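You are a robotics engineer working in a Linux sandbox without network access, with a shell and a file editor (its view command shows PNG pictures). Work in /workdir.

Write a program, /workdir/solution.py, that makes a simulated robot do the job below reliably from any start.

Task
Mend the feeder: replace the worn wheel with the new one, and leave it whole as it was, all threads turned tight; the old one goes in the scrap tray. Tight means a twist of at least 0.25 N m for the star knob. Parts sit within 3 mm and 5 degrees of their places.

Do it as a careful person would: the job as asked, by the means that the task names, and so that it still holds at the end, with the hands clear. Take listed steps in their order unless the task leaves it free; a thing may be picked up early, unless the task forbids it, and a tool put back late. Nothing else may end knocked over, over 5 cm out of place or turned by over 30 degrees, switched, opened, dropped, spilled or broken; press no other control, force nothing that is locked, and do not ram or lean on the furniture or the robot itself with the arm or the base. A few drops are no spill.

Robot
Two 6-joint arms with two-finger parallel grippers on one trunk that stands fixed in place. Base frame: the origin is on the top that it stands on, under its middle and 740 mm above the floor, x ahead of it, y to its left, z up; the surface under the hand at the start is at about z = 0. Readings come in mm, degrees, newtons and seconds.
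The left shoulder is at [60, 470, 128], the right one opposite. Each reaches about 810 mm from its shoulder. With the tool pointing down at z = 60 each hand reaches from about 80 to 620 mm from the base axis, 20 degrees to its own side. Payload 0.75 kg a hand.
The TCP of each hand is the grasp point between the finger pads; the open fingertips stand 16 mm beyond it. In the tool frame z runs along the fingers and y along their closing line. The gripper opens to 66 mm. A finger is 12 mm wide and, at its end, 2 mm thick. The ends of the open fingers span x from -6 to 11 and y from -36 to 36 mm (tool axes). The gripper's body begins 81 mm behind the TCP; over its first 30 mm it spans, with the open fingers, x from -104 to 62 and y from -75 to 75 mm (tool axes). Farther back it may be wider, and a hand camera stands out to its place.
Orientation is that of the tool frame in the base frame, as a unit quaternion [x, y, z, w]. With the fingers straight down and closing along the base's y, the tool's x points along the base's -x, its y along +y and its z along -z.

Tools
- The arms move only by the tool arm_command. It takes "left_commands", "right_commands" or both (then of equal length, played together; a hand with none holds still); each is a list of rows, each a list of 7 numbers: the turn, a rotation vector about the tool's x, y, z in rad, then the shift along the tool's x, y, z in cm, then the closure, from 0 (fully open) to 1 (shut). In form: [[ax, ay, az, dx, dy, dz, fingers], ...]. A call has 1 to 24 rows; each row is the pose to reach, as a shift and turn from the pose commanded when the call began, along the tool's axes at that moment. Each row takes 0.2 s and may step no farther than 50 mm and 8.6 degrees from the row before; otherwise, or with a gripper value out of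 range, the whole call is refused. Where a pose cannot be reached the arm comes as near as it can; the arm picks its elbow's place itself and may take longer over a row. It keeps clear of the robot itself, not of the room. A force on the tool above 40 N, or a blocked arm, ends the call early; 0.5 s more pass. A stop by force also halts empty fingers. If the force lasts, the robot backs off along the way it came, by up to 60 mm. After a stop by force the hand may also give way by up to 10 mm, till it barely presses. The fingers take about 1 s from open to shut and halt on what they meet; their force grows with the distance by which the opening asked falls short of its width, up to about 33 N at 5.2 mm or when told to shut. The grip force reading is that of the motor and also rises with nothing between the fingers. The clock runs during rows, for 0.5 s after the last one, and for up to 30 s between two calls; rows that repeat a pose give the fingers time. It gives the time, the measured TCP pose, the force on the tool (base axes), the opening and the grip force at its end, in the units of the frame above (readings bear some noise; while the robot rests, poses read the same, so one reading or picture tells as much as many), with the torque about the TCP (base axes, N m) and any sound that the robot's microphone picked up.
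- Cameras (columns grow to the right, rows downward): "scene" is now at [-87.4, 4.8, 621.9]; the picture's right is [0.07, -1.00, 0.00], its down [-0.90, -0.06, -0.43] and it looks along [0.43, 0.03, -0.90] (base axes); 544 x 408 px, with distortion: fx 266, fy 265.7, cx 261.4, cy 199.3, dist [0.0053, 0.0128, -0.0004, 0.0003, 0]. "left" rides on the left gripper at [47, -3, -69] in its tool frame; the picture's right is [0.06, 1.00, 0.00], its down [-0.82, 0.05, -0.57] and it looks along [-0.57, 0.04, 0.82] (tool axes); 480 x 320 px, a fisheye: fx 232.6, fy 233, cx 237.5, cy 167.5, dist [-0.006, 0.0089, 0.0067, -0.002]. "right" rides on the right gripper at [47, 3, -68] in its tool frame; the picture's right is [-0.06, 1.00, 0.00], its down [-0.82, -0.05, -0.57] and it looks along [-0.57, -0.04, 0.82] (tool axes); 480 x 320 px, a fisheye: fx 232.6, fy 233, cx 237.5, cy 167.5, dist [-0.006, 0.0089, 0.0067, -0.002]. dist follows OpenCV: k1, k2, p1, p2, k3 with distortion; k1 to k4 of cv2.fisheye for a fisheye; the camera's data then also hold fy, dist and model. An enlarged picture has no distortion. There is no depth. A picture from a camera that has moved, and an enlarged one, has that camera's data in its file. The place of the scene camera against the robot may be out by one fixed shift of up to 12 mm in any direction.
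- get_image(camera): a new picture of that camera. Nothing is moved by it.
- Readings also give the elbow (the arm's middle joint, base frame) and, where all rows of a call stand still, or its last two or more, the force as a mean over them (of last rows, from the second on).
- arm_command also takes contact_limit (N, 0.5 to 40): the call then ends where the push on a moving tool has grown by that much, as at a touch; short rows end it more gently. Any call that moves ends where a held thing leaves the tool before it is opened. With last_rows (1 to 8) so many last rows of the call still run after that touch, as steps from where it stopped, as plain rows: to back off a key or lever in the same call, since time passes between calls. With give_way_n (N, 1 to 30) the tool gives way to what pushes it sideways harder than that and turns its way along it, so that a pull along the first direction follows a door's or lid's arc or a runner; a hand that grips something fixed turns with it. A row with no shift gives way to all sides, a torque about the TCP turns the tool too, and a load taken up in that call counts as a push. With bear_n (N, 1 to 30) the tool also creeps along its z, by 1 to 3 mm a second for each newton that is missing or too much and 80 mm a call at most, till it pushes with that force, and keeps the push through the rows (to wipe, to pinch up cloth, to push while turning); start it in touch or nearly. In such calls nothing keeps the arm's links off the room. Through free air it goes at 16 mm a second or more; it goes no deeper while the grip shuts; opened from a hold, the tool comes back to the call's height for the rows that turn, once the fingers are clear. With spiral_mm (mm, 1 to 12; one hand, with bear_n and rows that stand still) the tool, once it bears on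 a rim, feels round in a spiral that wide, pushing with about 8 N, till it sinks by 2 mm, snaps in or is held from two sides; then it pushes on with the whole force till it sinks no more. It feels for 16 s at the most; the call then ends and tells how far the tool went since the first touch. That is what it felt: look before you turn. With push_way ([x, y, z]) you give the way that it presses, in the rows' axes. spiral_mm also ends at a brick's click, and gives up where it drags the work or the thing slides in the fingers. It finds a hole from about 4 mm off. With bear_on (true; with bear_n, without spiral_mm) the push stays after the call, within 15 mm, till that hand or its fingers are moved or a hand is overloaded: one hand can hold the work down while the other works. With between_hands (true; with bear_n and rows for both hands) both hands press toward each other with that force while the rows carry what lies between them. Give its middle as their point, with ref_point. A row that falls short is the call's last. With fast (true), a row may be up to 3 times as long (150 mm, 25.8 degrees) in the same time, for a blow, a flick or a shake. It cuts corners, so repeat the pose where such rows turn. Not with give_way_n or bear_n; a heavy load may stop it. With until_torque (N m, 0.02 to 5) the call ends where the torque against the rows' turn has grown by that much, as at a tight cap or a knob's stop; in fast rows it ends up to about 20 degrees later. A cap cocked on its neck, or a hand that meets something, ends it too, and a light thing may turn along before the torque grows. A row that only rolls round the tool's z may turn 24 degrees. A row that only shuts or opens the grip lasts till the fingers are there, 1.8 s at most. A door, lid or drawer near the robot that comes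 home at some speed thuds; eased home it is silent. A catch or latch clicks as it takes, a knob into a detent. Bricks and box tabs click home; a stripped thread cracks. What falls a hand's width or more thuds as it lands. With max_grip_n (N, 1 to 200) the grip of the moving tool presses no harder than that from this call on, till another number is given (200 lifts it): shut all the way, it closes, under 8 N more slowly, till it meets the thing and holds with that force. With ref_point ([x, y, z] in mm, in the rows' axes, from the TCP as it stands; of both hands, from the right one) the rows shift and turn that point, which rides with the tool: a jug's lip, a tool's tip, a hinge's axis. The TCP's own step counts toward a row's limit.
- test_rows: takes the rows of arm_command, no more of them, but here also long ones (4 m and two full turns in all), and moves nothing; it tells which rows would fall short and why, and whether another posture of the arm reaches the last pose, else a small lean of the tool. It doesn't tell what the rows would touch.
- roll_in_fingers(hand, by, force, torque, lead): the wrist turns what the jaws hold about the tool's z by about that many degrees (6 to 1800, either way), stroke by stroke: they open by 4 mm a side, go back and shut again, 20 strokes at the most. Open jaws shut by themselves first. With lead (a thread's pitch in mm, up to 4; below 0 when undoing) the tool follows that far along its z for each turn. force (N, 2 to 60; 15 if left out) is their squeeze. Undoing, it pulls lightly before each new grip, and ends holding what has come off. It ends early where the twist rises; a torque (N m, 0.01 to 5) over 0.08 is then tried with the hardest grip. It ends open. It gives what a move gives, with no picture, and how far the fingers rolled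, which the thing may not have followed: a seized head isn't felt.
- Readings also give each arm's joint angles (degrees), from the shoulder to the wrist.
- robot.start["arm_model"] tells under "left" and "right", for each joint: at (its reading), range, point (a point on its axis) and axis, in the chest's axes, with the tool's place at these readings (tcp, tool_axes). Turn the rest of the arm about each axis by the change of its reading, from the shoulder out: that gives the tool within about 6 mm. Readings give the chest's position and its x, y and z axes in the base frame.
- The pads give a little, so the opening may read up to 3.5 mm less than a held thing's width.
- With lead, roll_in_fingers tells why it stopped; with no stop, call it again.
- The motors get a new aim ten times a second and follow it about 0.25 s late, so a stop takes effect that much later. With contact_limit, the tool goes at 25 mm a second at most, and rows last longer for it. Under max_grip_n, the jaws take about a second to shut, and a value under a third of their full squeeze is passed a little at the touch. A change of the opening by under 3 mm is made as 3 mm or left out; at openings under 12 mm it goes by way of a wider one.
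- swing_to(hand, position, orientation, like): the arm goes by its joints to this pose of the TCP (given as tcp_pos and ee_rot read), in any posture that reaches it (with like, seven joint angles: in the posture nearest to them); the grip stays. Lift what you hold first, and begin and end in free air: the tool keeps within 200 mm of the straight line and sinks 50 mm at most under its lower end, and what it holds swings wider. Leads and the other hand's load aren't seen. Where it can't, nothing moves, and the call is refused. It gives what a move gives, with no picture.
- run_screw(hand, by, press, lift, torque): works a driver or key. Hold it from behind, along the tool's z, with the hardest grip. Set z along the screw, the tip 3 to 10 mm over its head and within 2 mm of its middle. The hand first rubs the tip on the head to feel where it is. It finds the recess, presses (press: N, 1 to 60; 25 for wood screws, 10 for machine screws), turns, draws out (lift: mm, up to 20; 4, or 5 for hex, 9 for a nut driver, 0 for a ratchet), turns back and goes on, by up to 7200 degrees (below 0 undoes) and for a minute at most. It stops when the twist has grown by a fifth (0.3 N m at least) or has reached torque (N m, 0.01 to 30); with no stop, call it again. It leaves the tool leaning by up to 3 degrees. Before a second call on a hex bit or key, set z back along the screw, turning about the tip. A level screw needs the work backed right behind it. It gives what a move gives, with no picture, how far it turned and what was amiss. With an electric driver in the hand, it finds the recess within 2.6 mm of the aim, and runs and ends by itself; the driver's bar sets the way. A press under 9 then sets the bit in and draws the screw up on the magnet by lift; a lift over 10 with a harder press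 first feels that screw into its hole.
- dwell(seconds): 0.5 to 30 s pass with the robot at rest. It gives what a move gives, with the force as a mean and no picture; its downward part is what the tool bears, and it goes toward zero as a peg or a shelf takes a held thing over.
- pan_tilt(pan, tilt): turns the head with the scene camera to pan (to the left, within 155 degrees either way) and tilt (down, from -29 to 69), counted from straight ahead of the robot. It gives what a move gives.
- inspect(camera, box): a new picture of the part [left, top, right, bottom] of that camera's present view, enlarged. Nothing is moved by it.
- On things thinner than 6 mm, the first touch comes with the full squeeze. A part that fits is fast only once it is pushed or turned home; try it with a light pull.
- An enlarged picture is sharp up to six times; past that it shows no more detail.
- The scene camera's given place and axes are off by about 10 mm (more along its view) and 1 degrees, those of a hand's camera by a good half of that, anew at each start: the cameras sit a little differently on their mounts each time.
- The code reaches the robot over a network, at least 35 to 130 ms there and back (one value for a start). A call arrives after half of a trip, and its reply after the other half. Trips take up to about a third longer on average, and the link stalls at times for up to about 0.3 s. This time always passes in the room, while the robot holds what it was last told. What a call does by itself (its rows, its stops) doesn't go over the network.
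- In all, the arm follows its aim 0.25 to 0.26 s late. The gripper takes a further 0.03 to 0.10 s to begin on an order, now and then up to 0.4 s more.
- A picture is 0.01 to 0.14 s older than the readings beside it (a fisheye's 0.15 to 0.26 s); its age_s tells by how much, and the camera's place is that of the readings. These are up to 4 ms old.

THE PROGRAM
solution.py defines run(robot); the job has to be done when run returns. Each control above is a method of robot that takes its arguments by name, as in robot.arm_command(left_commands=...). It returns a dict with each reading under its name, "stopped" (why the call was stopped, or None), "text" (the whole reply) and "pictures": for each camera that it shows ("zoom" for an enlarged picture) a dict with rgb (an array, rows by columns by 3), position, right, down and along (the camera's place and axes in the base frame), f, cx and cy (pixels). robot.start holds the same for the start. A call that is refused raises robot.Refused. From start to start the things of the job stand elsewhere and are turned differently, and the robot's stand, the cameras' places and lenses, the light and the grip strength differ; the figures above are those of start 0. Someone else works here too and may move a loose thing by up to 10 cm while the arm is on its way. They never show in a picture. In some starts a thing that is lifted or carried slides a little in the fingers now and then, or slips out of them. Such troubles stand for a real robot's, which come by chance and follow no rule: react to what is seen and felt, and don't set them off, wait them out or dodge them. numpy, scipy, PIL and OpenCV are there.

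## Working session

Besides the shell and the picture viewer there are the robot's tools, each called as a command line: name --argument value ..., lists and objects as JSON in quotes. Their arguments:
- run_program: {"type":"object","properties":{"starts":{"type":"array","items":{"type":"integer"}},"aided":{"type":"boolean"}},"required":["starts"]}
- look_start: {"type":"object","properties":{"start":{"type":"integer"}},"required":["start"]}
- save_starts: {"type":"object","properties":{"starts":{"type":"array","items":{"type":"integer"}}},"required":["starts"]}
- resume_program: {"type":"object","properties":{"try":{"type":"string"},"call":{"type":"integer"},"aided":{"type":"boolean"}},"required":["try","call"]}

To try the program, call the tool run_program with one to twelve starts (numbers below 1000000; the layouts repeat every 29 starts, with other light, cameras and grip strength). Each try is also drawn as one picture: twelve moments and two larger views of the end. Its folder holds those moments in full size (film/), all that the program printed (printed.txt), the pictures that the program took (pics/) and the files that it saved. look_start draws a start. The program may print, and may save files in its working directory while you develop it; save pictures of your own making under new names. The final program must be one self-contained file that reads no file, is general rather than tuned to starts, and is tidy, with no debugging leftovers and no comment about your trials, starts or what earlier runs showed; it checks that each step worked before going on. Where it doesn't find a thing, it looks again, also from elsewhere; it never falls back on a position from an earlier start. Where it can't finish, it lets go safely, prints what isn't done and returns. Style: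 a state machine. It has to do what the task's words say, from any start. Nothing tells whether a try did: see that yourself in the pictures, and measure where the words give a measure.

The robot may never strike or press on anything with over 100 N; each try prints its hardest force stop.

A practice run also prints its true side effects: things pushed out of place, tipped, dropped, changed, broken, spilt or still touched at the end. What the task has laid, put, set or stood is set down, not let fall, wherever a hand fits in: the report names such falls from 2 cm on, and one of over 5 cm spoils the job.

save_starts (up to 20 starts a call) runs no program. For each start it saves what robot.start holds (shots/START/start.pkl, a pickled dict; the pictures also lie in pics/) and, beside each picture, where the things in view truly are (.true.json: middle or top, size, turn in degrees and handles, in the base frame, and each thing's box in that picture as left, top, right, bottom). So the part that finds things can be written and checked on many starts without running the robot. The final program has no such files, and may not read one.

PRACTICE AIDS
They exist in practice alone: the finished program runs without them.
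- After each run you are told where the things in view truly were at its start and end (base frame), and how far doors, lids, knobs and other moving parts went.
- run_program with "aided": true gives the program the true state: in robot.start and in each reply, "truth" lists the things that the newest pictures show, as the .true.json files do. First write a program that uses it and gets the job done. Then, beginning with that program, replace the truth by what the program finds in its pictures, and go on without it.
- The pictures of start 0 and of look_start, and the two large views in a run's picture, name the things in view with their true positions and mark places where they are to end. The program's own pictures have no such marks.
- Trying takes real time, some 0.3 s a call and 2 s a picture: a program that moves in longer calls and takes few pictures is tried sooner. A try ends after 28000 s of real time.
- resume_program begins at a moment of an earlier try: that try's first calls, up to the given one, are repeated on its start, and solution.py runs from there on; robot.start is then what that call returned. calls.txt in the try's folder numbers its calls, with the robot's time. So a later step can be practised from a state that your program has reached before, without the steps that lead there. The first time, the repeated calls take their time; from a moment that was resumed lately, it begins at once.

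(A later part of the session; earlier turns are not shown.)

```bash
cd /workdir; ls; wc -l src/*; cat mk.sh; cat src/a_geometry.py src/b_vision.py
```

```text
__pycache__
dev
mk.sh
mont.py
old
pics
runs
shots
solution.py
src
start0
  117 src/a_geometry.py
  238 src/b_vision.py
  177 src/c_models.py
  140 src/d_cameras.py
  297 src/e_arm.py
  164 src/f_bench.py
  505 src/g_job.py
 1638 total
#!/bin/bash
cd /workdir; cat src/[a-z]_*.py "$@" > solution.py; python3 -m py_compile solution.py
"""Mend the strap feeder: knob off, bridge plate off, worn wheel to the tray, new wheel on, plate on, knob tight.

The scene camera gives a map of the bench. The hand cameras fit outline models to the feeder and the parts, and
these fits correct the arms' readings, so that each part is set by sight and then lowered by feel.
Lengths are in mm, angles in degrees unless said otherwise, poses are 4 x 4 matrices.
"""

from collections import Counter
from enum import Enum

import cv2
import numpy as np
from scipy.optimize import least_squares
from scipy.spatial import ConvexHull
from scipy.spatial.transform import Rotation

inv = np.linalg.inv
norm = np.linalg.norm
UP = np.array([0.0, 0.0, 1.0])
SAME = np.eye(4)


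class Trouble(Exception):
    """A step did not work as it should."""


# ---------------------------------------------------------------- poses

def rot(vector):
    return Rotation.from_rotvec(vector).as_matrix()


def rotvec(matrix):
    return Rotation.from_matrix(matrix).as_rotvec()


def pose(position=(0, 0, 0), rotation=np.eye(3)):
    T = np.eye(4)
    T[:3, :3], T[:3, 3] = rotation, position
    return T


def flat(x=0.0, y=0.0, z=0.0, yaw=0.0):
    """An upright pose."""
    c, s = np.cos(np.radians(yaw)), np.sin(np.radians(yaw))
    return np.array([[c, -s, 0, x], [s, c, 0, y], [0, 0, 1, z], [0, 0, 0, 1]])


def downward(x, y, z, yaw):
    """A tool pose with the fingers down and the camera's side towards yaw."""
    return flat(x, y, z, yaw) @ np.diag([1.0, -1.0, -1.0, 1.0])


def raised(T, height):
    return flat(z=height) @ T


def yaw_of(T):
    return np.degrees(np.arctan2(T[..., 1, 0], T[..., 0, 0]))


def tilt_of(T):
    """How far the pose's z leans from straight up."""
    return np.degrees(np.arccos(np.clip(T[..., 2, 2], -1, 1)))


def levelled(T, z=0.0):
    return flat(T[0, 3], T[1, 3], z, yaw_of(T))


def apart(A, B):
    """The level distance between poses."""
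    return norm(A[..., :2, 3] - B[..., :2, 3], axis=-1)


def wrap(degrees, period=360.0):
    return (degrees + period / 2) % period - period / 2


def carry(T, points):
    """Points of a frame, in the outer frame; for one pose or an array of them."""
    return np.asarray(points, float) @ np.swapaxes(T[..., :3, :3], -1, -2) + T[..., None, :3, 3]


def gap(A, B):
    """The shift and the turn (rad) from pose A to pose B, along the outer axes."""
    return np.r_[B[:3, 3] - A[:3, 3], rotvec(B[:3, :3] @ A[:3, :3].T)]


def nudged(T, step):
    """The inverse of gap."""
    return pose(T[:3, 3] + step[:3], rot(step[3:]) @ T[:3, :3])


def unit(vectors):
    return vectors / np.maximum(norm(vectors, axis=-1, keepdims=True), 1e-9)


def spread(mm, degrees):
    """A covariance of a pose, from standard deviations (one or three of each)."""
    return np.diag(np.r_[np.ones(3) * mm, np.ones(3) * np.radians(degrees)] ** 2)



def turned(covariance, T):
    """A pose's covariance along the axes of T, from that along the outer axes."""
    turn = np.kron(np.eye(2), T[:3, :3].T)
    return turn @ covariance @ turn.T


def excess(value, free, scale):
    """A cost that is nil up to free and one at scale beyond it."""
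    return (np.maximum(value - free, 0) / scale) ** 2


def cheapest(costs):
    return np.unravel_index(np.argmin(costs), np.shape(costs))

# ---------------------------------------------------------------- fitting outlines to pictures

# An edge is known by the colour channel (weights on log R, G, B) that falls from its inside outward.
GREEN, BRIGHT, DARK, RED, WARM, YELLOW, COOL = range(7)
CHANNELS = np.array([[-1, 1, 0], [0.3, 0.15, 0.15], [-0.2, -0.2, -0.2], [0.6, -0.6, 0],
                     [0.5, 0, -0.5], [0, 0.6, -0.6], [-1.5, 0, 1.5]], np.float32)


class Shot:
    """An enlarged (pinhole) picture."""

    def __init__(self, picture):
        self.rgb = cv2.GaussianBlur(picture["rgb"].astype(np.float32), (0, 0), 0.8)
        self.log = np.log(self.rgb + 14)
        self.f = picture["f"]
        self.centre = np.array([picture["cx"], picture["cy"]])
        self.size = np.array(self.rgb.shape[1::-1])

    def project(self, points):
        return points[..., :2] / np.maximum(points[..., 2:], 1.0) * self.f + self.centre


def sample(image, pixels):
    pixels = pixels.astype(np.float32)
    return cv2.remap(image, pixels[..., 0], pixels[..., 1], cv2.INTER_LINEAR, borderMode=cv2.BORDER_REPLICATE)


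def edge_points(points, along, outward, kind, weight=1.0):
    """Rows of an outline: point (3), direction (3), a direction to the outside (3), kind, weight."""
    rows = np.empty((len(points), 11))
    rows[:, :3], rows[:, 3:6], rows[:, 6:9], rows[:, 9], rows[:, 10] = points, along, outward, kind, weight
    return rows


def line(a, b, outward, kind, step=3.0, weight=1.0, trim=0.8):
    a, b = np.array(a, float), np.array(b, float)
    length = norm(b - a)
    s = np.linspace(trim, length - trim, max(2, int(length / step)))[:, None]
    return edge_points(a + unit(b - a) * s, unit(b - a), outward, kind, weight)


def polygon(corners, z, kind, step=3.0, weight=1.0, trim=0.8):
    """The outline of a level polygon with its corners given anticlockwise."""
    corners = np.c_[corners, np.full(len(corners), z)]
    return np.vstack([line(a, b, unit(np.cross(b - a, UP)), kind, step, weight, trim)
                      for a, b in zip(corners, np.roll(corners, -1, 0))])


def loop(points, z, kind, weight=1.0):
    """The outline of a smooth level curve with its points given anticlockwise."""
    points = np.c_[points, np.full(len(points), z)]
    along = unit(np.roll(points, -1, 0) - np.roll(points, 1, 0))
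    return edge_points(points, along, np.cross(along, UP), kind, weight)


def circle(radius, x=0.0, y=0.0, count=32, start=0.0):
    angles = np.radians(start) + np.arange(count) * 2 * np.pi / count
    return np.c_[x + radius * np.cos(angles), y + radius * np.sin(angles)]


def rectangle(half_x, half_y, x=0.0, y=0.0):
    return np.array([[1, 1], [-1, 1], [-1, -1], [1, -1]]) * [half_x, half_y] + [x, y]


def facing(rows, eye):
    """How squarely the wall at each outline point faces the eye (a cosine)."""
    return np.sum(rows[:, 6:9] * unit(eye - rows[:, :3]), 1)


def walled(points, z0, z1, eye, kind, foot_weight=0.5):
    """The silhouette of an upright prism with a smooth section."""
    top, foot = loop(points, z1, kind), loop(points, z0, kind, foot_weight)
    seen = facing(top, eye)
    rows = [top[seen < 0], foot[seen > 0.05]]
    for i in np.flatnonzero(seen * np.roll(seen, -1) < 0):
        j = (i + 1) % len(points)
        p = points[i] + (points[j] - points[i]) * seen[i] / (seen[i] - seen[j])
        rows.append(line((*p, z0), (*p, z1), top[i, 6:9], kind, trim=2.0))
    return np.vstack(rows)


def rounded_box(low, high, radius, eye, kind, step=4.0, foot_weight=0.3):
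    """The silhouette of a box with rounded edges."""
    low, high = np.array(low, float) + radius, np.array(high, float) - radius
    rows = []
    for axis in range(3):
        across = [k for k in range(3) if k != axis]
        for signs in ((1, 1), (1, -1), (-1, 1), (-1, -1)):
            a = low.copy()
            a[across] = np.where(np.array(signs) > 0, high[across], low[across])
            view = (eye - a)[across]
            for side in (1, -1):
                angle = np.arctan2(view[1], view[0]) + side * np.arccos(min(1.0, radius / norm(view)))
                out = np.zeros(3)
                out[across] = np.cos(angle), np.sin(angle)
                if np.all(out[across] * signs >= 0):
                    b = a.copy()
                    b[axis] = high[axis]
                    weight = foot_weight if axis < 2 and signs[1] < 0 else 1.0
                    rows.append(line(a + radius * out, b + radius * out, out, kind, step, weight))
    return np.vstack(rows)


def corners_of(block):
    """The corners of an upright prism, given as its section and its lower and upper height."""
    section, low, high = block
    return np.vstack([np.c_[section, np.full(len(section), z)] for z in (low, high)])


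def solid(points):
    """A convex body, as the planes that bound it."""
    return np.unique(np.round(ConvexHull(points).equations, 6), axis=0)


def prism(*block):
    return solid(corners_of(block))


def placed(solids, T, margin=0.0):
    return [planes @ inv(T) - [0, 0, 0, margin] for planes in solids]


def hidden(points, solids):
    """Which points a body hides from the origin."""
    hit = np.zeros(len(points), bool)
    for planes in solids:
        slope = points @ planes[:, :3].T
        t = -planes[:, 3] / np.where(np.abs(slope) < 1e-9, 1e-9, slope)
        enter = np.where(slope < 0, t, 0).max(1)
        hit |= enter < np.where(slope >= 0, t, 1).min(1).clip(max=1)
    return hit


def visible_outline(model, T, shot, blockers):
    """The model's outline at pose T (camera frame): points, pixels, outward pixel normals, kinds, weights."""
    rows = model.outline(inv(T)[:3, 3])
    points = carry(T, rows[:, :3])
    pixels = shot.project(points)
    along = unit(shot.project(points + 0.1 * rows[:, 3:6] @ T[:3, :3].T) - pixels)
    normals = np.c_[along[:, 1], -along[:, 0]]
    side = np.sum(normals * (shot.project(points + 0.1 * rows[:, 6:9] @ T[:3, :3].T) - pixels), 1)
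    normals *= np.sign(side)[:, None]
    keep = (points[:, 2] > 20) & np.all((pixels > 5) & (pixels < shot.size - 6), 1)
    beside = points + 1.2 * np.c_[normals, np.zeros(len(normals))]
    keep &= ~hidden(points, placed(model.solids, T, -0.4) + blockers) & ~hidden(beside, blockers)
    return points[keep], pixels[keep], normals[keep], rows[keep, 9].astype(int), rows[keep, 10]


def seek_edges(shot, pixels, normals, kinds, reach):
    """For each outline point: how far outward its edge lies in the picture (pixels), and how clear it is."""
    steps = np.arange(-np.ceil(reach) - 3, np.ceil(reach) + 3.1, 0.5)
    rays = pixels[:, None] + steps[None, :, None] * normals[:, None]
    sideways = normals[:, None, ::-1] * [1, -1]
    rgb = sum(sample(shot.rgb, rays + k * sideways) for k in (-1, 0, 1)) / 3
    level = np.einsum("nmc,nc->nm", np.log(rgb + 14), CHANNELS[kinds])
    fall = (level[:, :-8] - level[:, 8:])[:, 1:-1]
    slope = norm(rgb[:, 2:] - rgb[:, :-2], axis=2)[:, 3:-3]
    left, mid, right = slope[:, :-2], slope[:, 1:-1], slope[:, 2:]
    at = steps[5:-5]
    clear = np.clip(fall / 0.15, 0, 1) * np.clip(mid / 12, 0, 1) * (mid >= left) * (mid > right)
    best = np.argmax(clear * (mid + 1) ** 0.25 * np.exp(-0.5 * (at / reach) ** 2), 1)
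    n = np.arange(len(pixels))
    left, mid, right = left[n, best], mid[n, best], right[n, best]
    finer = 0.25 * (right - left) / np.maximum(2 * mid - left - right, 1e-6)
    return at[best] + np.clip(finer, -0.25, 0.25), clear[n, best]


def best_shift(model, T, shot, blockers, mm):
    """Slide the outline over the picture by up to mm; returns the best score and the pose for it."""
    points, pixels, normals, kinds, _ = visible_outline(model, T, shot, blockers)
    if len(points) < 12:
        return 0.0, T
    every = max(1, len(points) // 150)
    pixels, normals, kinds = pixels[::every], normals[::every], kinds[::every]
    depth = np.median(points[:, 2])
    reach = mm * shot.f / depth
    step = max(1.5, reach / 16)
    grid = np.mgrid[-reach:reach + 1e-6:step, -reach:reach + 1e-6:step].reshape(2, -1).T
    image = cv2.GaussianBlur(shot.log, (0, 0), step * 0.6)
    at, out = pixels[:, None] + grid, normals[:, None] * (1 + step)
    fall = np.einsum("nmc,nc->nm", sample(image, at - out) - sample(image, at + out), CHANNELS[kinds])
    score = np.clip(fall / 0.25, -0.5, 1).mean(0) * (1 - 0.1 * (norm(grid, axis=1) / reach) ** 2)
    shift = grid[np.argmax(score)] * depth / shot.f
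    return score.max(), nudged(T, np.r_[shift, 0, 0, 0, 0])


class Fit:
    """A model's pose in the camera's frame, fitted to the edges in a picture."""

    def __init__(self, model, shot, start, guess, doubt, blockers, reach):
        self.model, self.shot, self.blockers = model, shot, blockers
        self.T, self.cov, self.share, self.count = start, doubt, 0.0, 0
        for mm in np.r_[np.geomspace(reach, 0.6, 6), 0.5, 0.5]:
            if not self.refine(guess, inv(doubt), mm):
                break

    @property
    def good(self):
        return self.share >= self.model.least_share and self.count >= self.model.least_count

    def refine(self, guess, prior, mm):
        """One step towards the edges within mm; keeps the share of the outline that lies on edges."""
        points, pixels, normals, kinds, weight = visible_outline(self.model, self.T, self.shot, self.blockers)
        if len(points) < 12:
            self.share, self.count = 0.0, 0
            return False
        reach = np.clip(mm * self.shot.f / np.median(points[:, 2]), 2.0, 40.0)
        offset, clear = seek_edges(self.shot, pixels, normals, kinds, reach)
        pull = np.c_[normals, -np.sum(normals * points[:, :2], 1) / points[:, 2]] * self.shot.f / points[:, 2:]
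        J, step, scale = np.c_[pull, np.cross(points - self.T[:3, 3], pull)], np.zeros(6), reach / 3
        for _ in range(5):
            w = weight * clear / (1 + ((offset - J @ step) / scale) ** 2) ** 2 / (2 * scale) ** 2
            self.cov = inv(J.T @ (J * w[:, None]) + prior)
            step = self.cov @ (J.T @ (w * offset) + prior @ gap(self.T, guess))
        self.T = nudged(self.T, step)
        met = (np.abs(offset - J @ step) < 1.4) & (clear > 0.25)
        self.share, self.count = np.average(met, weights=weight), int(met.sum())
        return True


def best_fit(model, shot, guesses, doubt, blockers, search):
    """Slide each guess over the picture by up to search mm, refine the likeliest and return the best fit."""
    slid = sorted(((*best_shift(model, guess, shot, blockers, search), guess) for guess in guesses), key=lambda s: -s[0])
    best = None
    for _, start, guess in slid[:4]:
        fit = Fit(model, shot, start, guess, doubt, blockers, np.clip(search / 3, 2.0, 6.0))
        if best is None or fit.share * min(fit.count, 60) > best.share * min(best.count, 60):
            best = fit
        if best.good and best.share > 0.93:
            break
    return best


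def variants(T, turns=(0,), depths=(0,)):
    """Guesses about a pose in the camera's frame: turned about its own z and moved along the line of sight."""
    return [nudged(T @ flat(yaw=turn), np.r_[unit(T[:3, 3]) * depth, 0, 0, 0]) for turn in turns for depth in depths]
```

```bash
cd /workdir; cat src/c_models.py src/d_cameras.py
```

```text
# ---------------------------------------------------------------- the things (origin under them)

POST_X, SHAFT_X, IDLER_X, STUD_X = -74.0, -28.0, 19.0, 68.0
THREAD_LENGTH, THREAD_PITCH = 8.0, 1.25
FULL_OPENING = 66.0


def grasp(x, y, z, yaw, lean=0.0, ahead=3.0):
    """A tool pose with the middle of the pads, which lies ahead of the TCP, at a point."""
    return downward(x, y, z, yaw) @ pose(rotation=rot([0, np.radians(lean), 0])) @ flat(-ahead)


class Thing:
    """What is known of a thing's shape and looks.

    blocks: prisms that enclose it. solids: bodies that hide parts of its own outline. period: the turn after which
    it looks the same. twins: poses in which it looks nearly the same. patch, level and tint: the shape, height and colour of the patch by which it is first found;
    the colour is given by the logs of red over green, of green over blue and of the brightness, against the table's.
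    """

    period, twins, least_share, least_count = 360, [SAME], 0.7, 50

    def __init__(self):
        self.hull = [prism(*block) for block in self.blocks]
        self.bounds = np.vstack([corners_of(block) for block in self.blocks])
        self.radius = norm(self.bounds[:, :2], axis=1).max()
        self.foot = polygon(self.blocks[0][0], 0, DARK, 15.0, trim=0.0)[:, :3]


class Feeder(Thing):
    """The base with its bolts, strap guides and pins; x points to the stud."""

    name, period, least_count = "feeder", 180, 70
    blocks = ([(rectangle(100, 60), 0, 30), (circle(18.5, IDLER_X, count=12), 30, 58)]
              + [(rectangle(5.2, 8, 0, y), 30, 51) for y in (-48.5, 48.5)]
              + [(circle(8, x, count=8), 30, 59) for x in (POST_X, STUD_X)]
              + [(circle(4, x, count=8), 30, 70) for x in (POST_X, SHAFT_X, IDLER_X)]
              + [(circle(4, STUD_X, count=8), 59, 83)])
    patch, level = rectangle(100, 60), 30
    guides = [rectangle(1.75, 8.05, x, y) for x in (-3.45, 3.45) for y in (-48.5, 48.5)]
    marks = np.vstack([polygon(circle(4.5, x, y, 6), 32.9, BRIGHT, 2.0, trim=1.3) for x, y in rectangle(88, 48)]
                      + [polygon(guide, 51.0, BRIGHT, 3.0, 0.5) for guide in guides]
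                      + [loop(circle(2.8, x, count=12), 71.0, BRIGHT, 0.5) for x in (POST_X, SHAFT_X, IDLER_X)]
                      + [loop(circle(8.0, x, count=24), 59.1, BRIGHT) for x in (POST_X, STUD_X)]
                      + [loop(circle(3.0, STUD_X, count=12), 83.1, BRIGHT),
                         loop(circle(14.05, SHAFT_X, count=24), 33.7, BRIGHT)])
    solids = ([prism(guide, 29, 51) for guide in guides]
              + [prism(circle(8, x, count=12), 29, 59) for x in (POST_X, STUD_X)]
              + [prism(circle(4.6, x, count=10), 57, 69.3) for x in (POST_X, SHAFT_X, IDLER_X)]
              + [prism(circle(4.6, STUD_X, count=10), 59, 81.5), prism(circle(18.5, IDLER_X, count=12), 29, 58),
                 prism(rectangle(6.6, 6.6, SHAFT_X), 34, 57)])

    def outline(self, eye):
        return np.vstack([rounded_box((-100, -60, 0.5), (100, 60, 29.7), 5.0, eye, GREEN), self.marks])

    def tint(self, red, yellow, light):
        return (red < -0.1) & (yellow > -0.12) & (light > -2.4)


class Tray(Thing):
    name, period, least_share, least_count = "scrap tray", 180, 0.55, 30
    blocks = ([(rectangle(85, 70), 0, 0.1)] + [(rectangle(5, 70, x), 0, 40) for x in (-80, 80)]
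              + [(rectangle(85, 5, 0, y), 0, 40) for y in (-65, 65)])
    patch, level, floor = rectangle(85, 70), 35, 4.0
    solids = []

    def outline(self, eye):
        return polygon(rectangle(85, 70), 40, RED, 3.0, trim=4.0)

    def tint(self, red, yellow, light):
        return (red > 0.35) & (yellow < 0.15)


class Part(Thing):
    """A thing that the hands move.

    seat: its pose on the feeder. entry: how far above the seat it leaves the pins. width: between the pads.
    opening: of the fingers round it. grasps: tool poses in its frame.
    """


class Knob(Part):
    name, period, least_share = "star knob", 72, 0.6
    blocks = [(circle(19.5, count=12), 0, 19.5)]
    patch, level = circle(18), 16
    solids = [prism(circle(14.5, count=10), 3, 19)]
    star = circle(1.0, count=80) * (16.87 + 1.95 * np.cos(np.arange(80) * np.pi / 8))[:, None]
    seat, entry, width, opening = flat(STUD_X, 0, 66.8), 16.5, 35.5, 50.0
    grasps = np.array([grasp(0, 0, 21, yaw, ahead=0.0) for yaw in range(0, 360, 72)])

    def outline(self, eye):
        return np.vstack([walled(self.star, 3.0, 19.25, eye, RED), loop(circle(5.94, count=24), 19.25, YELLOW),
                          loop(circle(4.25, count=24), 19.25, DARK, 0.3)])

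    def tint(self, red, yellow, light):
        return (red > 0.2) & (yellow < 0.15)


class Plate(Part):
    name, twins = "bridge plate", [SAME, flat(-4, 0, 0, 180)]
    blocks = [(rectangle(86, 16, -2), 0, 7), (rectangle(12.5, 8, -4.5), 7, 25)]
    patch, level = rectangle(13, 10), 20
    solids = [prism(*blocks[0]), prism(rectangle(11.5, 7, -4.5), 7, 24)]
    seat, entry, width, opening = flat(0, 0, 59.8), 23.5, 24.5, 35.0
    grasps = np.array([grasp(-4.5, 0, 27.5, yaw, lean) for yaw in (90, -90) for lean in (0, 10, -10)])

    def outline(self, eye):
        top = polygon(rectangle(86, 16.05, -2), 7, BRIGHT, 3.0)
        holes = [loop(circle(4.62, x, count=16), 7, DARK) for x in (POST_X, SHAFT_X, IDLER_X, STUD_X)]
        handle = rounded_box((-16.85, -7.85, 0), (7.85, 7.85, 24.95), 3.0, eye, DARK, 1.5)
        return np.vstack([top, *holes, handle[handle[:, 2] > 9]])

    def tint(self, red, yellow, light):
        return (light < -0.7) & (np.abs(red) < 0.25)


class Wheel(Part):
    period = 90
    blocks = [(circle(26.5, count=16), 0, 24)]
    patch, level = circle(27), 18
    solids = [prism(circle(25.5, count=16), 1, 23)]
    seat, entry, width, opening = flat(SHAFT_X, 0, 33.7), 37.5, 51.5, FULL_OPENING
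    grasps = np.array([grasp(0, 0, 21, yaw, lean) for yaw in range(0, 360, 15) for lean in (0, 12, -12)])

    def __init__(self, name, redness):
        super().__init__()
        self.name, self.redness = name, redness

    def outline(self, eye):
        return np.vstack([walled(circle(26, count=72), 1.05, 22.95, eye, WARM), loop(circle(14.57, count=40), 24, COOL),
                          polygon(rectangle(6.35, 6.35), 24, DARK, 1.3)])

    def tint(self, red, yellow, light):
        redness = light + (2 * red + yellow) / 3
        return (red > 0.15) & (yellow > 0.05) & (redness > self.redness[0]) & (redness < self.redness[1])


FEEDER, TRAY, KNOB, PLATE = Feeder(), Tray(), Knob(), Plate()
NEW_WHEEL, WORN_WHEEL = Wheel("new wheel", (-1.1, 1.0)), Wheel("worn wheel", (-2.6, -0.3))


class Fingers:
    """The two fingers at a given opening, in the tool's frame."""

    solids, least_share, least_count = [], 0.85, 60

    def __init__(self, opening):
        self.half = opening / 2

    def outline(self, eye):
        rows = []
        for side in (1, -1):
            near, far = np.array([8.6, side * (self.half + 0.1), 16.0]), np.array([-1.5, side * self.half, 15.6])
            rows += [line(near, near + (5.3, side * 16.1, -31), (1, 0, 0), DARK, 1.5),
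                     line(near, far, (0, -side, 0), DARK, 0.7),
                     line(far, far + (-15.6, side * 4.5, -41), (0, -side, 0), DARK, 1.5)]
        return np.vstack(rows)

    def hull(self):
        finger = np.array([[8.6, 0, 16], [8.6, 1, 16], [-1.5, 0, 16], [-1.5, 1, 16], [19, 31, -44], [19, 4, -44],
                           [-24, 31, -44], [-24, 4, -44]])
        mount = np.array([[x, y, z] for x in (-30, 29) for y in (12, 90) for z in (-36, -62)])
        return [solid((body + (0, self.half, 0)) * (1, side, 1)) for body in (finger, mount) for side in (1, -1)]

    def skin(self):
        """Points on the outside of the fingers."""
        points = np.array([[-6, 2, 16], [11, 2, 16], [-12, 10, 0], [13, 10, 0], [-18, 20, -20], [16, 20, -20],
                           [-24, 31, -44], [19, 31, -44]]) + (0, self.half, 0)
        return np.vstack([points, points * (1, -1, 1)])


# Points on the outside of the gripper's body, its camera and the wrist, in the tool's frame.
HAND = np.array([[x, y, z] for z in (-81, -150) for x, y in
                 [(-104, -20), (-104, 20), (-70, -45), (-70, 45), (-35, -75), (-35, 75), (35, -75), (35, 75),
                  (0, -75), (0, 75), (62, -25), (62, 25)]] + [[62, 0, -55]], float)


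# ---------------------------------------------------------------- cameras

# The bench is mapped on a level grid.
CELL, GRID_CORNER, GRID_SHAPE = 4.0, np.array([-120.0, -680.0]), (210, 340)
GRID = np.indices(GRID_SHAPE).transpose(1, 2, 0) * CELL + GRID_CORNER


def paint(image, corners, value, corner=GRID_CORNER):
    """Fill the convex hull of level points on a grid."""
    cells = np.round((corners[:, :2] - corner)[:, ::-1] / CELL * 16).astype(np.int32)
    return cv2.fillConvexPoly(image, cv2.convexHull(cells), value, shift=4)


def disc(radius):
    return cv2.getStructuringElement(cv2.MORPH_ELLIPSE, (2 * round(radius / CELL) + 1,) * 2)


def depth_in(mask):
    """How far each cell lies inside a mask."""
    return np.minimum(cv2.distanceTransform(mask.astype(np.uint8), cv2.DIST_L2, 5), 250) * CELL


def camera_pose(picture):
    axes = np.column_stack([picture["right"], picture["down"], picture["along"]])
    return pose(picture["position"], Rotation.from_matrix(axes).as_matrix())


class Lens:
    """One of the robot's cameras."""

    def __init__(self, robot, name):
        picture = robot.start["pictures"][name]
        self.robot, self.name = robot, name
        self.size = np.array(picture["rgb"].shape[1::-1])
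        self.f = np.array([picture["f"], picture.get("fy", picture["f"])])
        self.centre = np.array([picture["cx"], picture["cy"]])
        self.fisheye = picture.get("model") == "fisheye"
        self.dist = np.array(picture.get("dist", np.zeros(4)), float)[:4 if self.fisheye else 2]

    def project(self, points):
        rays = points[..., :2] / np.maximum(points[..., 2:], 1.0)
        radius = np.maximum(norm(rays, axis=-1, keepdims=True), 1e-9)
        bent = np.arctan(radius) if self.fisheye else radius
        bent = bent * (1 + sum(k * bent ** (2 * n + 2) for n, k in enumerate(self.dist)))
        return rays * bent / radius * self.f + self.centre

    def picture(self):
        return self.robot.get_image(camera=self.name)["pictures"][self.name]

    def shoot(self, points, margin):
        """An enlarged picture round these points (camera frame), with a margin in mm."""
        depth = np.maximum(points[:, 2:], 20.0)
        rays = points[:, :2] / depth
        low = np.clip((rays - margin / depth).min(0), (-1.25, -1.7), (1.1, 0.75))
        high = np.clip((rays + margin / depth).max(0), low + 0.1, (1.25, 0.9))
        box = self.fisheye_box(low, high) if self.fisheye else self.plain_box(low, high)
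        return Shot(self.robot.inspect(camera=self.name, box=[int(b) for b in box])["pictures"]["zoom"])

    def plain_box(self, low, high):
        low, high = self.project(np.c_[[low, high], [1, 1]])
        size = self.size * np.clip(max((high - low) / self.size), 1 / 6, 1)
        corner = np.clip((low + high - size) / 2, 0, self.size - size)
        return np.r_[corner, corner + size]

    def fisheye_box(self, low, high):
        """The box whose straightened picture, which is square, holds these rays."""
        K = np.array([[self.f[0], 0, self.centre[0]], [0, self.f[1], self.centre[1]], [0, 0, 1]])
        middle, half = (low + high) / 2, max(high - low) / 2

        def misfit(box):
            pixels = np.array([[(u, v) for u in np.linspace(box[0], box[2], 5) for v in np.linspace(box[1], box[3], 5)]])
            rays = cv2.fisheye.undistortPoints(pixels, K, self.dist).reshape(-1, 2)
            a, b = rays.min(0), rays.max(0)
            return [*((a + b) / 2 - middle), (b - a)[0] / 2 - half, 0.02 * ((b - a)[1] - half)]

        bounds = np.r_[0, 0, 24, 12], np.r_[self.size - (24, 12), self.size]
        centre = np.arctan(middle) * self.f + self.centre
        box = np.clip(np.r_[centre - 20, centre + 20], bounds[0] + 1, bounds[1] - 1)
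        box = np.round(least_squares(misfit, box, bounds=bounds, max_nfev=30).x)
        return np.r_[box[:2], np.maximum(box[2:], box[:2] + (24, 12))]


class View:
    """A whole picture of the bench, laid out on the grid."""

    def __init__(self, lens, camera=None, blockers=()):
        picture = lens.picture()
        self.lens, self.blockers = lens, list(blockers)
        self.camera = camera_pose(picture) if camera is None else camera
        self.rgb = cv2.GaussianBlur(picture["rgb"].astype(np.float32), (0, 0), 0.7)
        log, seen = self.laid_out(0.0)
        middle = log[seen & (norm((GRID - (230, 0)) / (170, 380), axis=2) < 1)]
        middle = middle if len(middle) else log.reshape(-1, 3)
        self.table = np.median(middle[middle.sum(1) >= np.median(middle.sum(1))], 0)

    def laid_out(self, level):
        """The log colours that the picture gives the cells at a height, and which cells it shows."""
        pixels = self.lens.project(carry(inv(self.camera), np.dstack([GRID, np.full(GRID_SHAPE, level)])))
        pixels = pixels.clip(-1e4, 1e4)
        return np.log(sample(self.rgb, pixels) + 8), np.all((pixels > 1) & (pixels < self.lens.size - 2), 2)

    def colours(self, level):
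        log, seen = self.laid_out(level)
        r, g, b = np.moveaxis(log - self.table, 2, 0)
        return r - g, g - b, (r + g + b) / 3, seen

    def bare(self):
        """Which cells show the empty table."""
        red, yellow, light, seen = self.colours(0.0)
        warm, green = cv2.blur(red + yellow, (3, 3)), cv2.blur(yellow - red, (3, 3)) / 2
        even = np.hypot(*np.gradient(light)) < 0.045
        bare = (seen & even & (np.abs(warm - 0.04) < 0.12) & (np.abs(green) < 0.05) & (light > -1.0)).astype(np.uint8)
        return cv2.morphologyEx(cv2.morphologyEx(bare, cv2.MORPH_CLOSE, disc(4)), cv2.MORPH_OPEN, disc(20)) > 0

    def patches(self, thing, count=4):
        """Poses at which the picture shows a patch like the thing's, the likeliest first."""
        red, yellow, light, seen = self.colours(thing.level)
        mask = (thing.tint(red, yellow, light) & seen).astype(np.float32)
        half = int(norm(thing.patch, axis=1).max() / CELL) + 6
        yaws = range(0, 180, 6) if thing.period == 180 else [0]
        scores = []
        for yaw in yaws:
            corners = thing.patch @ flat(yaw=yaw)[:2, :2].T
            inside = paint(np.zeros((2 * half + 1,) * 2, np.float32), corners, 1.0, -half * CELL)
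            rim = cv2.dilate(inside, disc(14)) - cv2.dilate(inside, disc(4))
            scores.append(cv2.filter2D(mask, -1, inside / inside.sum() - rim / rim.sum(), borderType=cv2.BORDER_CONSTANT))
        score, turn = np.max(scores, 0), np.argmax(scores, 0)
        found = []
        while len(found) < count and score.max() > 0.2:
            cell = np.unravel_index(np.argmax(score), GRID_SHAPE)
            found.append(flat(*GRID[cell], 0, yaws[turn[cell]]))
            score[norm(GRID - GRID[cell], axis=2) < (half - 2) * CELL] = 0
        return found

    def silhouette(self, thing, T):
        """Where the picture shows a thing against the table."""
        eye, points = self.camera[:3, 3], carry(T, thing.bounds)
        return eye + (points - eye) * eye[2] / (eye[2] - points[:, 2:])
```

```bash
cd /workdir; cat src/e_arm.py
```

```text
# ---------------------------------------------------------------- an arm

JOINTS = [0, 1, 3, 4, 5, 6]
LEVER = np.array([1, 1, 1, 200, 200, 200])
IN_DEGREES = np.r_[np.ones(3), np.degrees(np.ones(3))]
WRIST_TO_TCP, FULL_STRETCH = 200.0, 600.0
FINE, FAIR = np.array([0.6, 0.6, 1.5, 0.6, 0.6, 0.7]), np.array([1.2, 1.2, 1.5, 1.2, 1.2, 3.0])


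def bridged(poses, mm=48.0):
    """The poses after the first, with more in between where a step is too long for one row."""
    rows = []
    for a, b in zip(poses, poses[1:]):
        way = gap(a, b)
        count = int(np.ceil(max(norm(way[:3]) / mm, np.degrees(norm(way[3:])) / 8.3, 1)))
        rows += [nudged(a, way * k / count) for k in range(1, count + 1)]
    return rows


class Chain:
    """The kinematics of an arm."""

    def __init__(self, model, chest):
        self.at = np.radians(model["at"])[JOINTS]
        self.points, self.axes = np.array(model["point"])[JOINTS] + chest, unit(np.array(model["axis"])[JOINTS])
        self.home = pose(np.add(model["tcp"], chest), Rotation.from_matrix(np.transpose(model["tool_axes"])).as_matrix())
        self.shoulder = self.points[1]

    def forward(self, q):
        """The tool's pose and the Jacobian."""
        T, axes, points = np.eye(4), [], []
        for axis, point, R in zip(self.axes, self.points, rot(self.axes * (q - self.at)[:, None])):
            axes.append(T[:3, :3] @ axis)
            points.append(T[:3, :3] @ point + T[:3, 3])
            T = T @ pose(point - R @ point, R)
        T = T @ self.home
        return T, np.vstack([np.cross(axes, T[:3, 3] - np.array(points)).T, np.transpose(axes)])

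    def inverse(self, T, q):
        for _ in range(25):
            reached, jacobian = self.forward(q)
            miss = gap(reached, T) * LEVER
            if norm(miss) < 0.01:
                break
            weighted = jacobian * LEVER[:, None]
            step = np.linalg.solve(weighted.T @ weighted + 4 * np.eye(6), weighted.T @ miss)
            q = q + step * min(1.0, 0.4 / np.abs(step).max())
        return q

    def wrist(self, T):
        """From the shoulder to the wrist."""
        return T[..., :3, 3] - WRIST_TO_TCP * T[..., :3, 2] - self.shoulder

    def roll_of(self, T):
        """The last joint's angle for a tool that points down; at zero its camera's side faces the shoulder."""
        wrist = self.wrist(T)
        return wrap(np.degrees(np.arctan2(-wrist[..., 1], -wrist[..., 0])) - yaw_of(T))

    def within_reach(self, T):
        wrist = self.wrist(T)
        return pose(T[:3, 3] - unit(wrist) * max(0.0, norm(wrist) - FULL_STRETCH), T[:3, :3])

    def strain(self, T):
        """A cost for tool poses that stretch, fold or twist the arm."""
        wrist, roll = self.wrist(T), np.abs(self.roll_of(T))
        stretch = norm(wrist, axis=-1)
        return (excess(stretch, 400, 400) + excess(stretch, 565, 28) + excess(stretch, 592, 6)
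                + excess(-norm(wrist[..., :2], axis=-1), -220, 90)
                + excess(roll, 0, 500) + excess(roll, 125, 40) + excess(roll, 160, 5))

    def arc(self, start, goal, bow):
        """Poses from start to goal, bowed sideways by so many mm, with the last joint inside its range."""
        way = goal[:3, 3] - start[:3, 3]
        rolls = self.roll_of(start), self.roll_of(goal)
        leans = [rotvec((inv(downward(0, 0, 0, yaw_of(T))) @ T)[:3, :3]) for T in (start, goal)]
        poses = []
        for t in np.linspace(0, 1, int(max(norm(way) / 25, abs(rolls[1] - rolls[0]) / 7)) + 2):
            position = start[:3, 3] + t * way + 4 * t * (1 - t) * bow * unit(np.cross(UP, way))
            lean, yaw = pose(rotation=rot(leans[0] + t * (leans[1] - leans[0]))), 0.0
            for _ in range(6):
                yaw += wrap(self.roll_of(downward(*position, yaw) @ lean) - rolls[0] - t * (rolls[1] - rolls[0]))
            poses.append(downward(*position, yaw) @ lean)
        return np.array(poses)


class Arm:
    """One arm with its gripper and camera. Poses are true ones: the readings as corrected by pictures."""

    def __init__(self, robot, side):
        self.robot, self.side = robot, side
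        self.chain = Chain(robot.start["arm_model"][side], robot.start["chest position"])
        self.lens = Lens(robot, side)
        self.rest = downward(self.chain.shoulder[0] + 180, self.chain.shoulder[1] * 1.02, 230, 180)
        self.closure, self.load, self.held = 0.0, None, SAME
        self.parked = self.calibrated = self.aim_known = False
        # A joint comes to rest short of its command: by its sag, and by its dead band against its motion.
        self.sag, self.band = np.radians([0, -1.1, -0.5, 0, 0, 0]), np.radians([0.3, 0.7, 0.55, 0.22, 0.25, 0.4])
        self.lag_doubt = np.array([np.diag([band / 2, band / 3]) ** 2 for band in self.band])
        self.drags = {1: [6.0], -1: [4.0]}
        # What separates the true pose from the read one: joint zeros, the base's place, a local rest.
        self.error = np.zeros(16)
        self.doubt = np.diag(np.r_[np.radians([0.8, 0.8, 0.8, 2.5, 2.5, 3.5]), 15, 15, 4, 0.026, np.zeros(6)] ** 2)
        self.read = None
        self.note(robot.start)
        self.aim = self.chain.forward(self.q + self.sag)[0]
        self.mount = inv(self.read) @ camera_pose(robot.start["pictures"][side])

    # -- readings and their correction

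    def note(self, reply):
        read = pose(reply[self.side + "_tcp_pos"], Rotation.from_quat(reply[self.side + "_ee_rot"]).as_matrix())
        if self.read is not None:
            self.doubt[10:, 10:] += spread(0.1, 0.03) * (norm(gap(self.read, read) * IN_DEGREES) + 1)
        self.read = read
        self.q = self.chain.inverse(read, np.radians(reply[self.side + "_joint angles"])[JOINTS])
        self.opening = reply[self.side + "_finger_gap"]
        self.force, self.torque = np.array(reply[self.side + "_force"]), np.array(reply[self.side + "_torque"])

    def error_terms(self, q):
        T, jacobian = self.chain.forward(q)
        base = np.c_[np.eye(6)[:, :3], np.r_[np.cross(UP, T[:3, 3] - (200, 0, 0)), UP]]
        return np.c_[jacobian, base, np.eye(6)]

    @property
    def tool(self):
        return nudged(self.read, self.error_terms(self.q) @ self.error)

    @property
    def camera(self):
        return self.tool @ self.mount

    def lever_terms(self, T):
        """How the error terms show at a pose, were it to ride with the tool."""
        shift = np.eye(6)
        shift[:3, 3:] = np.cross(T[:3, 3] - self.tool[:3, 3], np.eye(3))
        return shift @ self.error_terms(self.q)

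    def doubt_at(self, T):
        """The covariance with which the camera places a thing that stands at T."""
        return self.lever_terms(T) @ self.doubt @ self.lever_terms(T).T

    def correct(self, fit, known, axes=slice(None)):
        """Learn from a thing that the fit shows and that is known to stand at a pose, along these axes."""
        before = self.error
        for _ in range(2):
            seen = self.camera @ fit.T
            H = self.lever_terms(seen)[axes]
            gain = self.doubt @ H.T @ inv(H @ self.doubt @ H.T + turned(fit.cov, inv(self.camera))[axes][:, axes])
            self.error = before + gain @ (gap(seen, known)[axes] + H @ (self.error - before))
        self.doubt = self.doubt - gain @ H @ self.doubt

    def joints_for(self, T, q):
        """The joint readings near q at which the tool truly stands at T, or as near as it reaches."""
        for _ in range(3):
            q = self.chain.inverse(self.chain.within_reach(nudged(T, -self.error_terms(q) @ self.error)), q)
        return q

    def miss(self, goal):
        """What is left to go (mm and degrees) for the load, or else for the tool."""
        return gap(self.tool @ self.held, goal) * IN_DEGREES

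    # -- commands

    def play(self, aims, **options):
        """Command a list of poses, one a row. Returns whether a limit among the options ended it."""
        for first in range(0, len(aims), 20):
            steps = inv(self.aim) @ aims[first:first + 20]
            rows = np.c_[rotvec(steps[:, :3, :3]), steps[:, :3, 3] / 10, np.full(len(steps), self.closure)]
            reply = self.robot.arm_command(**{self.side + "_commands": rows.tolist()}, **options)
            self.note(reply)
            self.aim, self.parked = self.aim @ steps[-1], False
            if reply["stopped"]:
                self.aim, self.aim_known = self.chain.forward(self.q + self.sag)[0], False
                if options and "torque" in reply["stopped"]:
                    return True
                raise Trouble(reply["stopped"])
        return False

    def regain_aim(self):
        """Make the commanded pose known again after a stop. To be done in free air."""
        if not self.aim_known:
            angles = np.insert(np.degrees(self.q), 2, 0.0)
            self.note(self.robot.swing_to(hand=self.side, position=self.aim[:3, 3].tolist(), like=angles.tolist(),
                                          orientation=Rotation.from_matrix(self.aim[:3, :3]).as_quat().tolist()))
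            self.aim_known = True

    @property
    def lag(self):
        return self.chain.inverse(self.aim, self.q) - self.q

    def command(self, joints):
        """Command these sets of joint angles in turn, and wait at the last."""
        aims = bridged([self.aim] + [self.chain.forward(q)[0] for q in joints])
        self.play(aims + aims[-1:])

    def learn_lag(self, moved):
        """Update the sag and the dead band of the joints that have just moved in free air."""
        self.lag_doubt[:, 0, 0] += (self.band * 0.05) ** 2 + (self.sag * norm(moved[1:3]) * 0.5) ** 2
        for j, (lag, way, doubt) in enumerate(zip(self.lag, np.sign(moved), self.lag_doubt)):
            if abs(moved[j]) > np.radians(0.4):
                terms = np.array([1.0, way])
                gain = doubt @ terms / (terms @ doubt @ terms + np.radians(0.12) ** 2)
                change = gain * (lag - self.sag[j] - way * self.band[j])
                self.sag[j], self.band[j] = self.sag[j] + change[0], max(self.band[j] + change[1], 0.001)
                doubt -= np.outer(gain, terms @ doubt)

    # -- motion

    def follow(self, poses):
        """Go through tool poses, one a row, allowing for the joints' sag and friction."""
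        joints, aims, lead, run = [self.q], [], np.clip((self.lag - self.sag) / self.band, -1, 1), np.zeros(6)
        for T in poses:
            joints.append(self.joints_for(T, joints[-1]))
            step = joints[-1] - joints[-2]
            lead, run = np.clip(lead + step / np.radians(0.1), -1, 1), step + run * (run * step > 0)
            aims.append(joints[-1] + self.sag + self.band * lead)
        self.command(aims)
        self.learn_lag(run + self.q - joints[-1])

    def move(self, goal, mm=10.0):
        """Bring the load, or else the tool, to a pose in a straight line, by rows of at most so many mm."""
        self.follow(bridged([self.tool, goal @ inv(self.held)], mm))

    def creep(self, goal, tolerance):
        """One small step to a pose, by those joints whose part in it matters for the tolerance."""
        need, lag = self.joints_for(goal @ inv(self.held), self.q) - self.q, self.lag
        effect = norm(self.chain.forward(self.q)[1] * (IN_DEGREES / tolerance)[:, None], axis=0)
        need = need * (np.abs(need) * effect > 0.3)
        edge = self.sag + 0.7 * self.band * np.sign(need)
        self.command([self.q + np.where((edge - lag) * need > 0, edge, lag) + 0.8 * need])

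    def settle(self, goal, tolerance, tries=8):
        """Close in on a pose, against the joints' friction, till it is within the tolerance."""
        for _ in range(tries):
            if norm(self.miss(goal) / tolerance) < 1:
                return
            before = self.q
            self.creep(goal, tolerance)
            self.learn_lag(self.q - before)

    def slide(self, goal, push, mm=3.0):
        """Go up or down to a pose by feel, pushing so many newtons beyond the friction. Returns what is left."""
        way = 1 if self.miss(goal)[2] > 0 else -1
        left, drags = way * self.miss(goal)[2], self.drags[way]
        for _ in range(int(left / mm) * 2 + 12):
            if left < 0.8:
                break
            self.creep(raised(goal, -way * max(0.0, left - mm)), FINE * (2, 2, 1, 1.5, 1.5, 1.5))
            before, left = left, way * self.miss(goal)[2]
            beyond = -way * self.force[2] - np.median(drags[-5:])
            if before - left > mm / 2 and beyond < push + 8:
                drags.append(-way * self.force[2])
            elif beyond > push:
                break
        return left

    def wiggle(self, degrees):
        """Stir with the wrist, keeping the push."""
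        centre = self.q + self.lag
        turns = np.linspace(0, 4 * np.pi, 17)
        stir = np.c_[np.zeros((17, 3)), np.cos(turns), np.sin(turns), 2.5 * np.sin(turns * 1.5)] * np.radians(degrees)
        self.command([*(centre + stir), centre])

    def relax(self):
        """Stop pushing."""
        self.command([self.q + np.clip(self.lag, self.sag - 0.6 * self.band, self.sag + 0.6 * self.band)])

    def roll(self, degrees, step=22.0, **options):
        """Turn about the tool's axis, anticlockwise as seen from above."""
        turns = np.linspace(0, degrees, int(np.ceil(abs(degrees) / step)) + 1)[1:]
        return self.play([self.aim @ flat(yaw=-turn) for turn in turns], **options)

    def grip(self, opening):
        """Set the fingers' opening (0 shuts them) and wait for them."""
        closure = 1 - opening / FULL_OPENING
        if closure != self.closure:
            self.closure = closure
            self.play([self.aim])

    def holds(self, part):
        return self.closure == 1 and abs(self.opening - part.width) < 5

    # -- its shape

    def skin(self):
        """Points on the fingers and under the load, in the tool's frame."""
        points = Fingers(self.opening).skin()
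        return np.vstack([points, carry(self.held, self.load.foot)]) if self.load else points

    def blockers(self, thing):
        """What of the hand and its load may hide a thing, in the camera's frame."""
        solids = placed(Fingers(self.opening).hull(), inv(self.mount), 1.0)
        if self.load not in (None, thing):
            solids += placed(self.load.hull, inv(self.mount) @ self.held, 2.0)
        return solids
```

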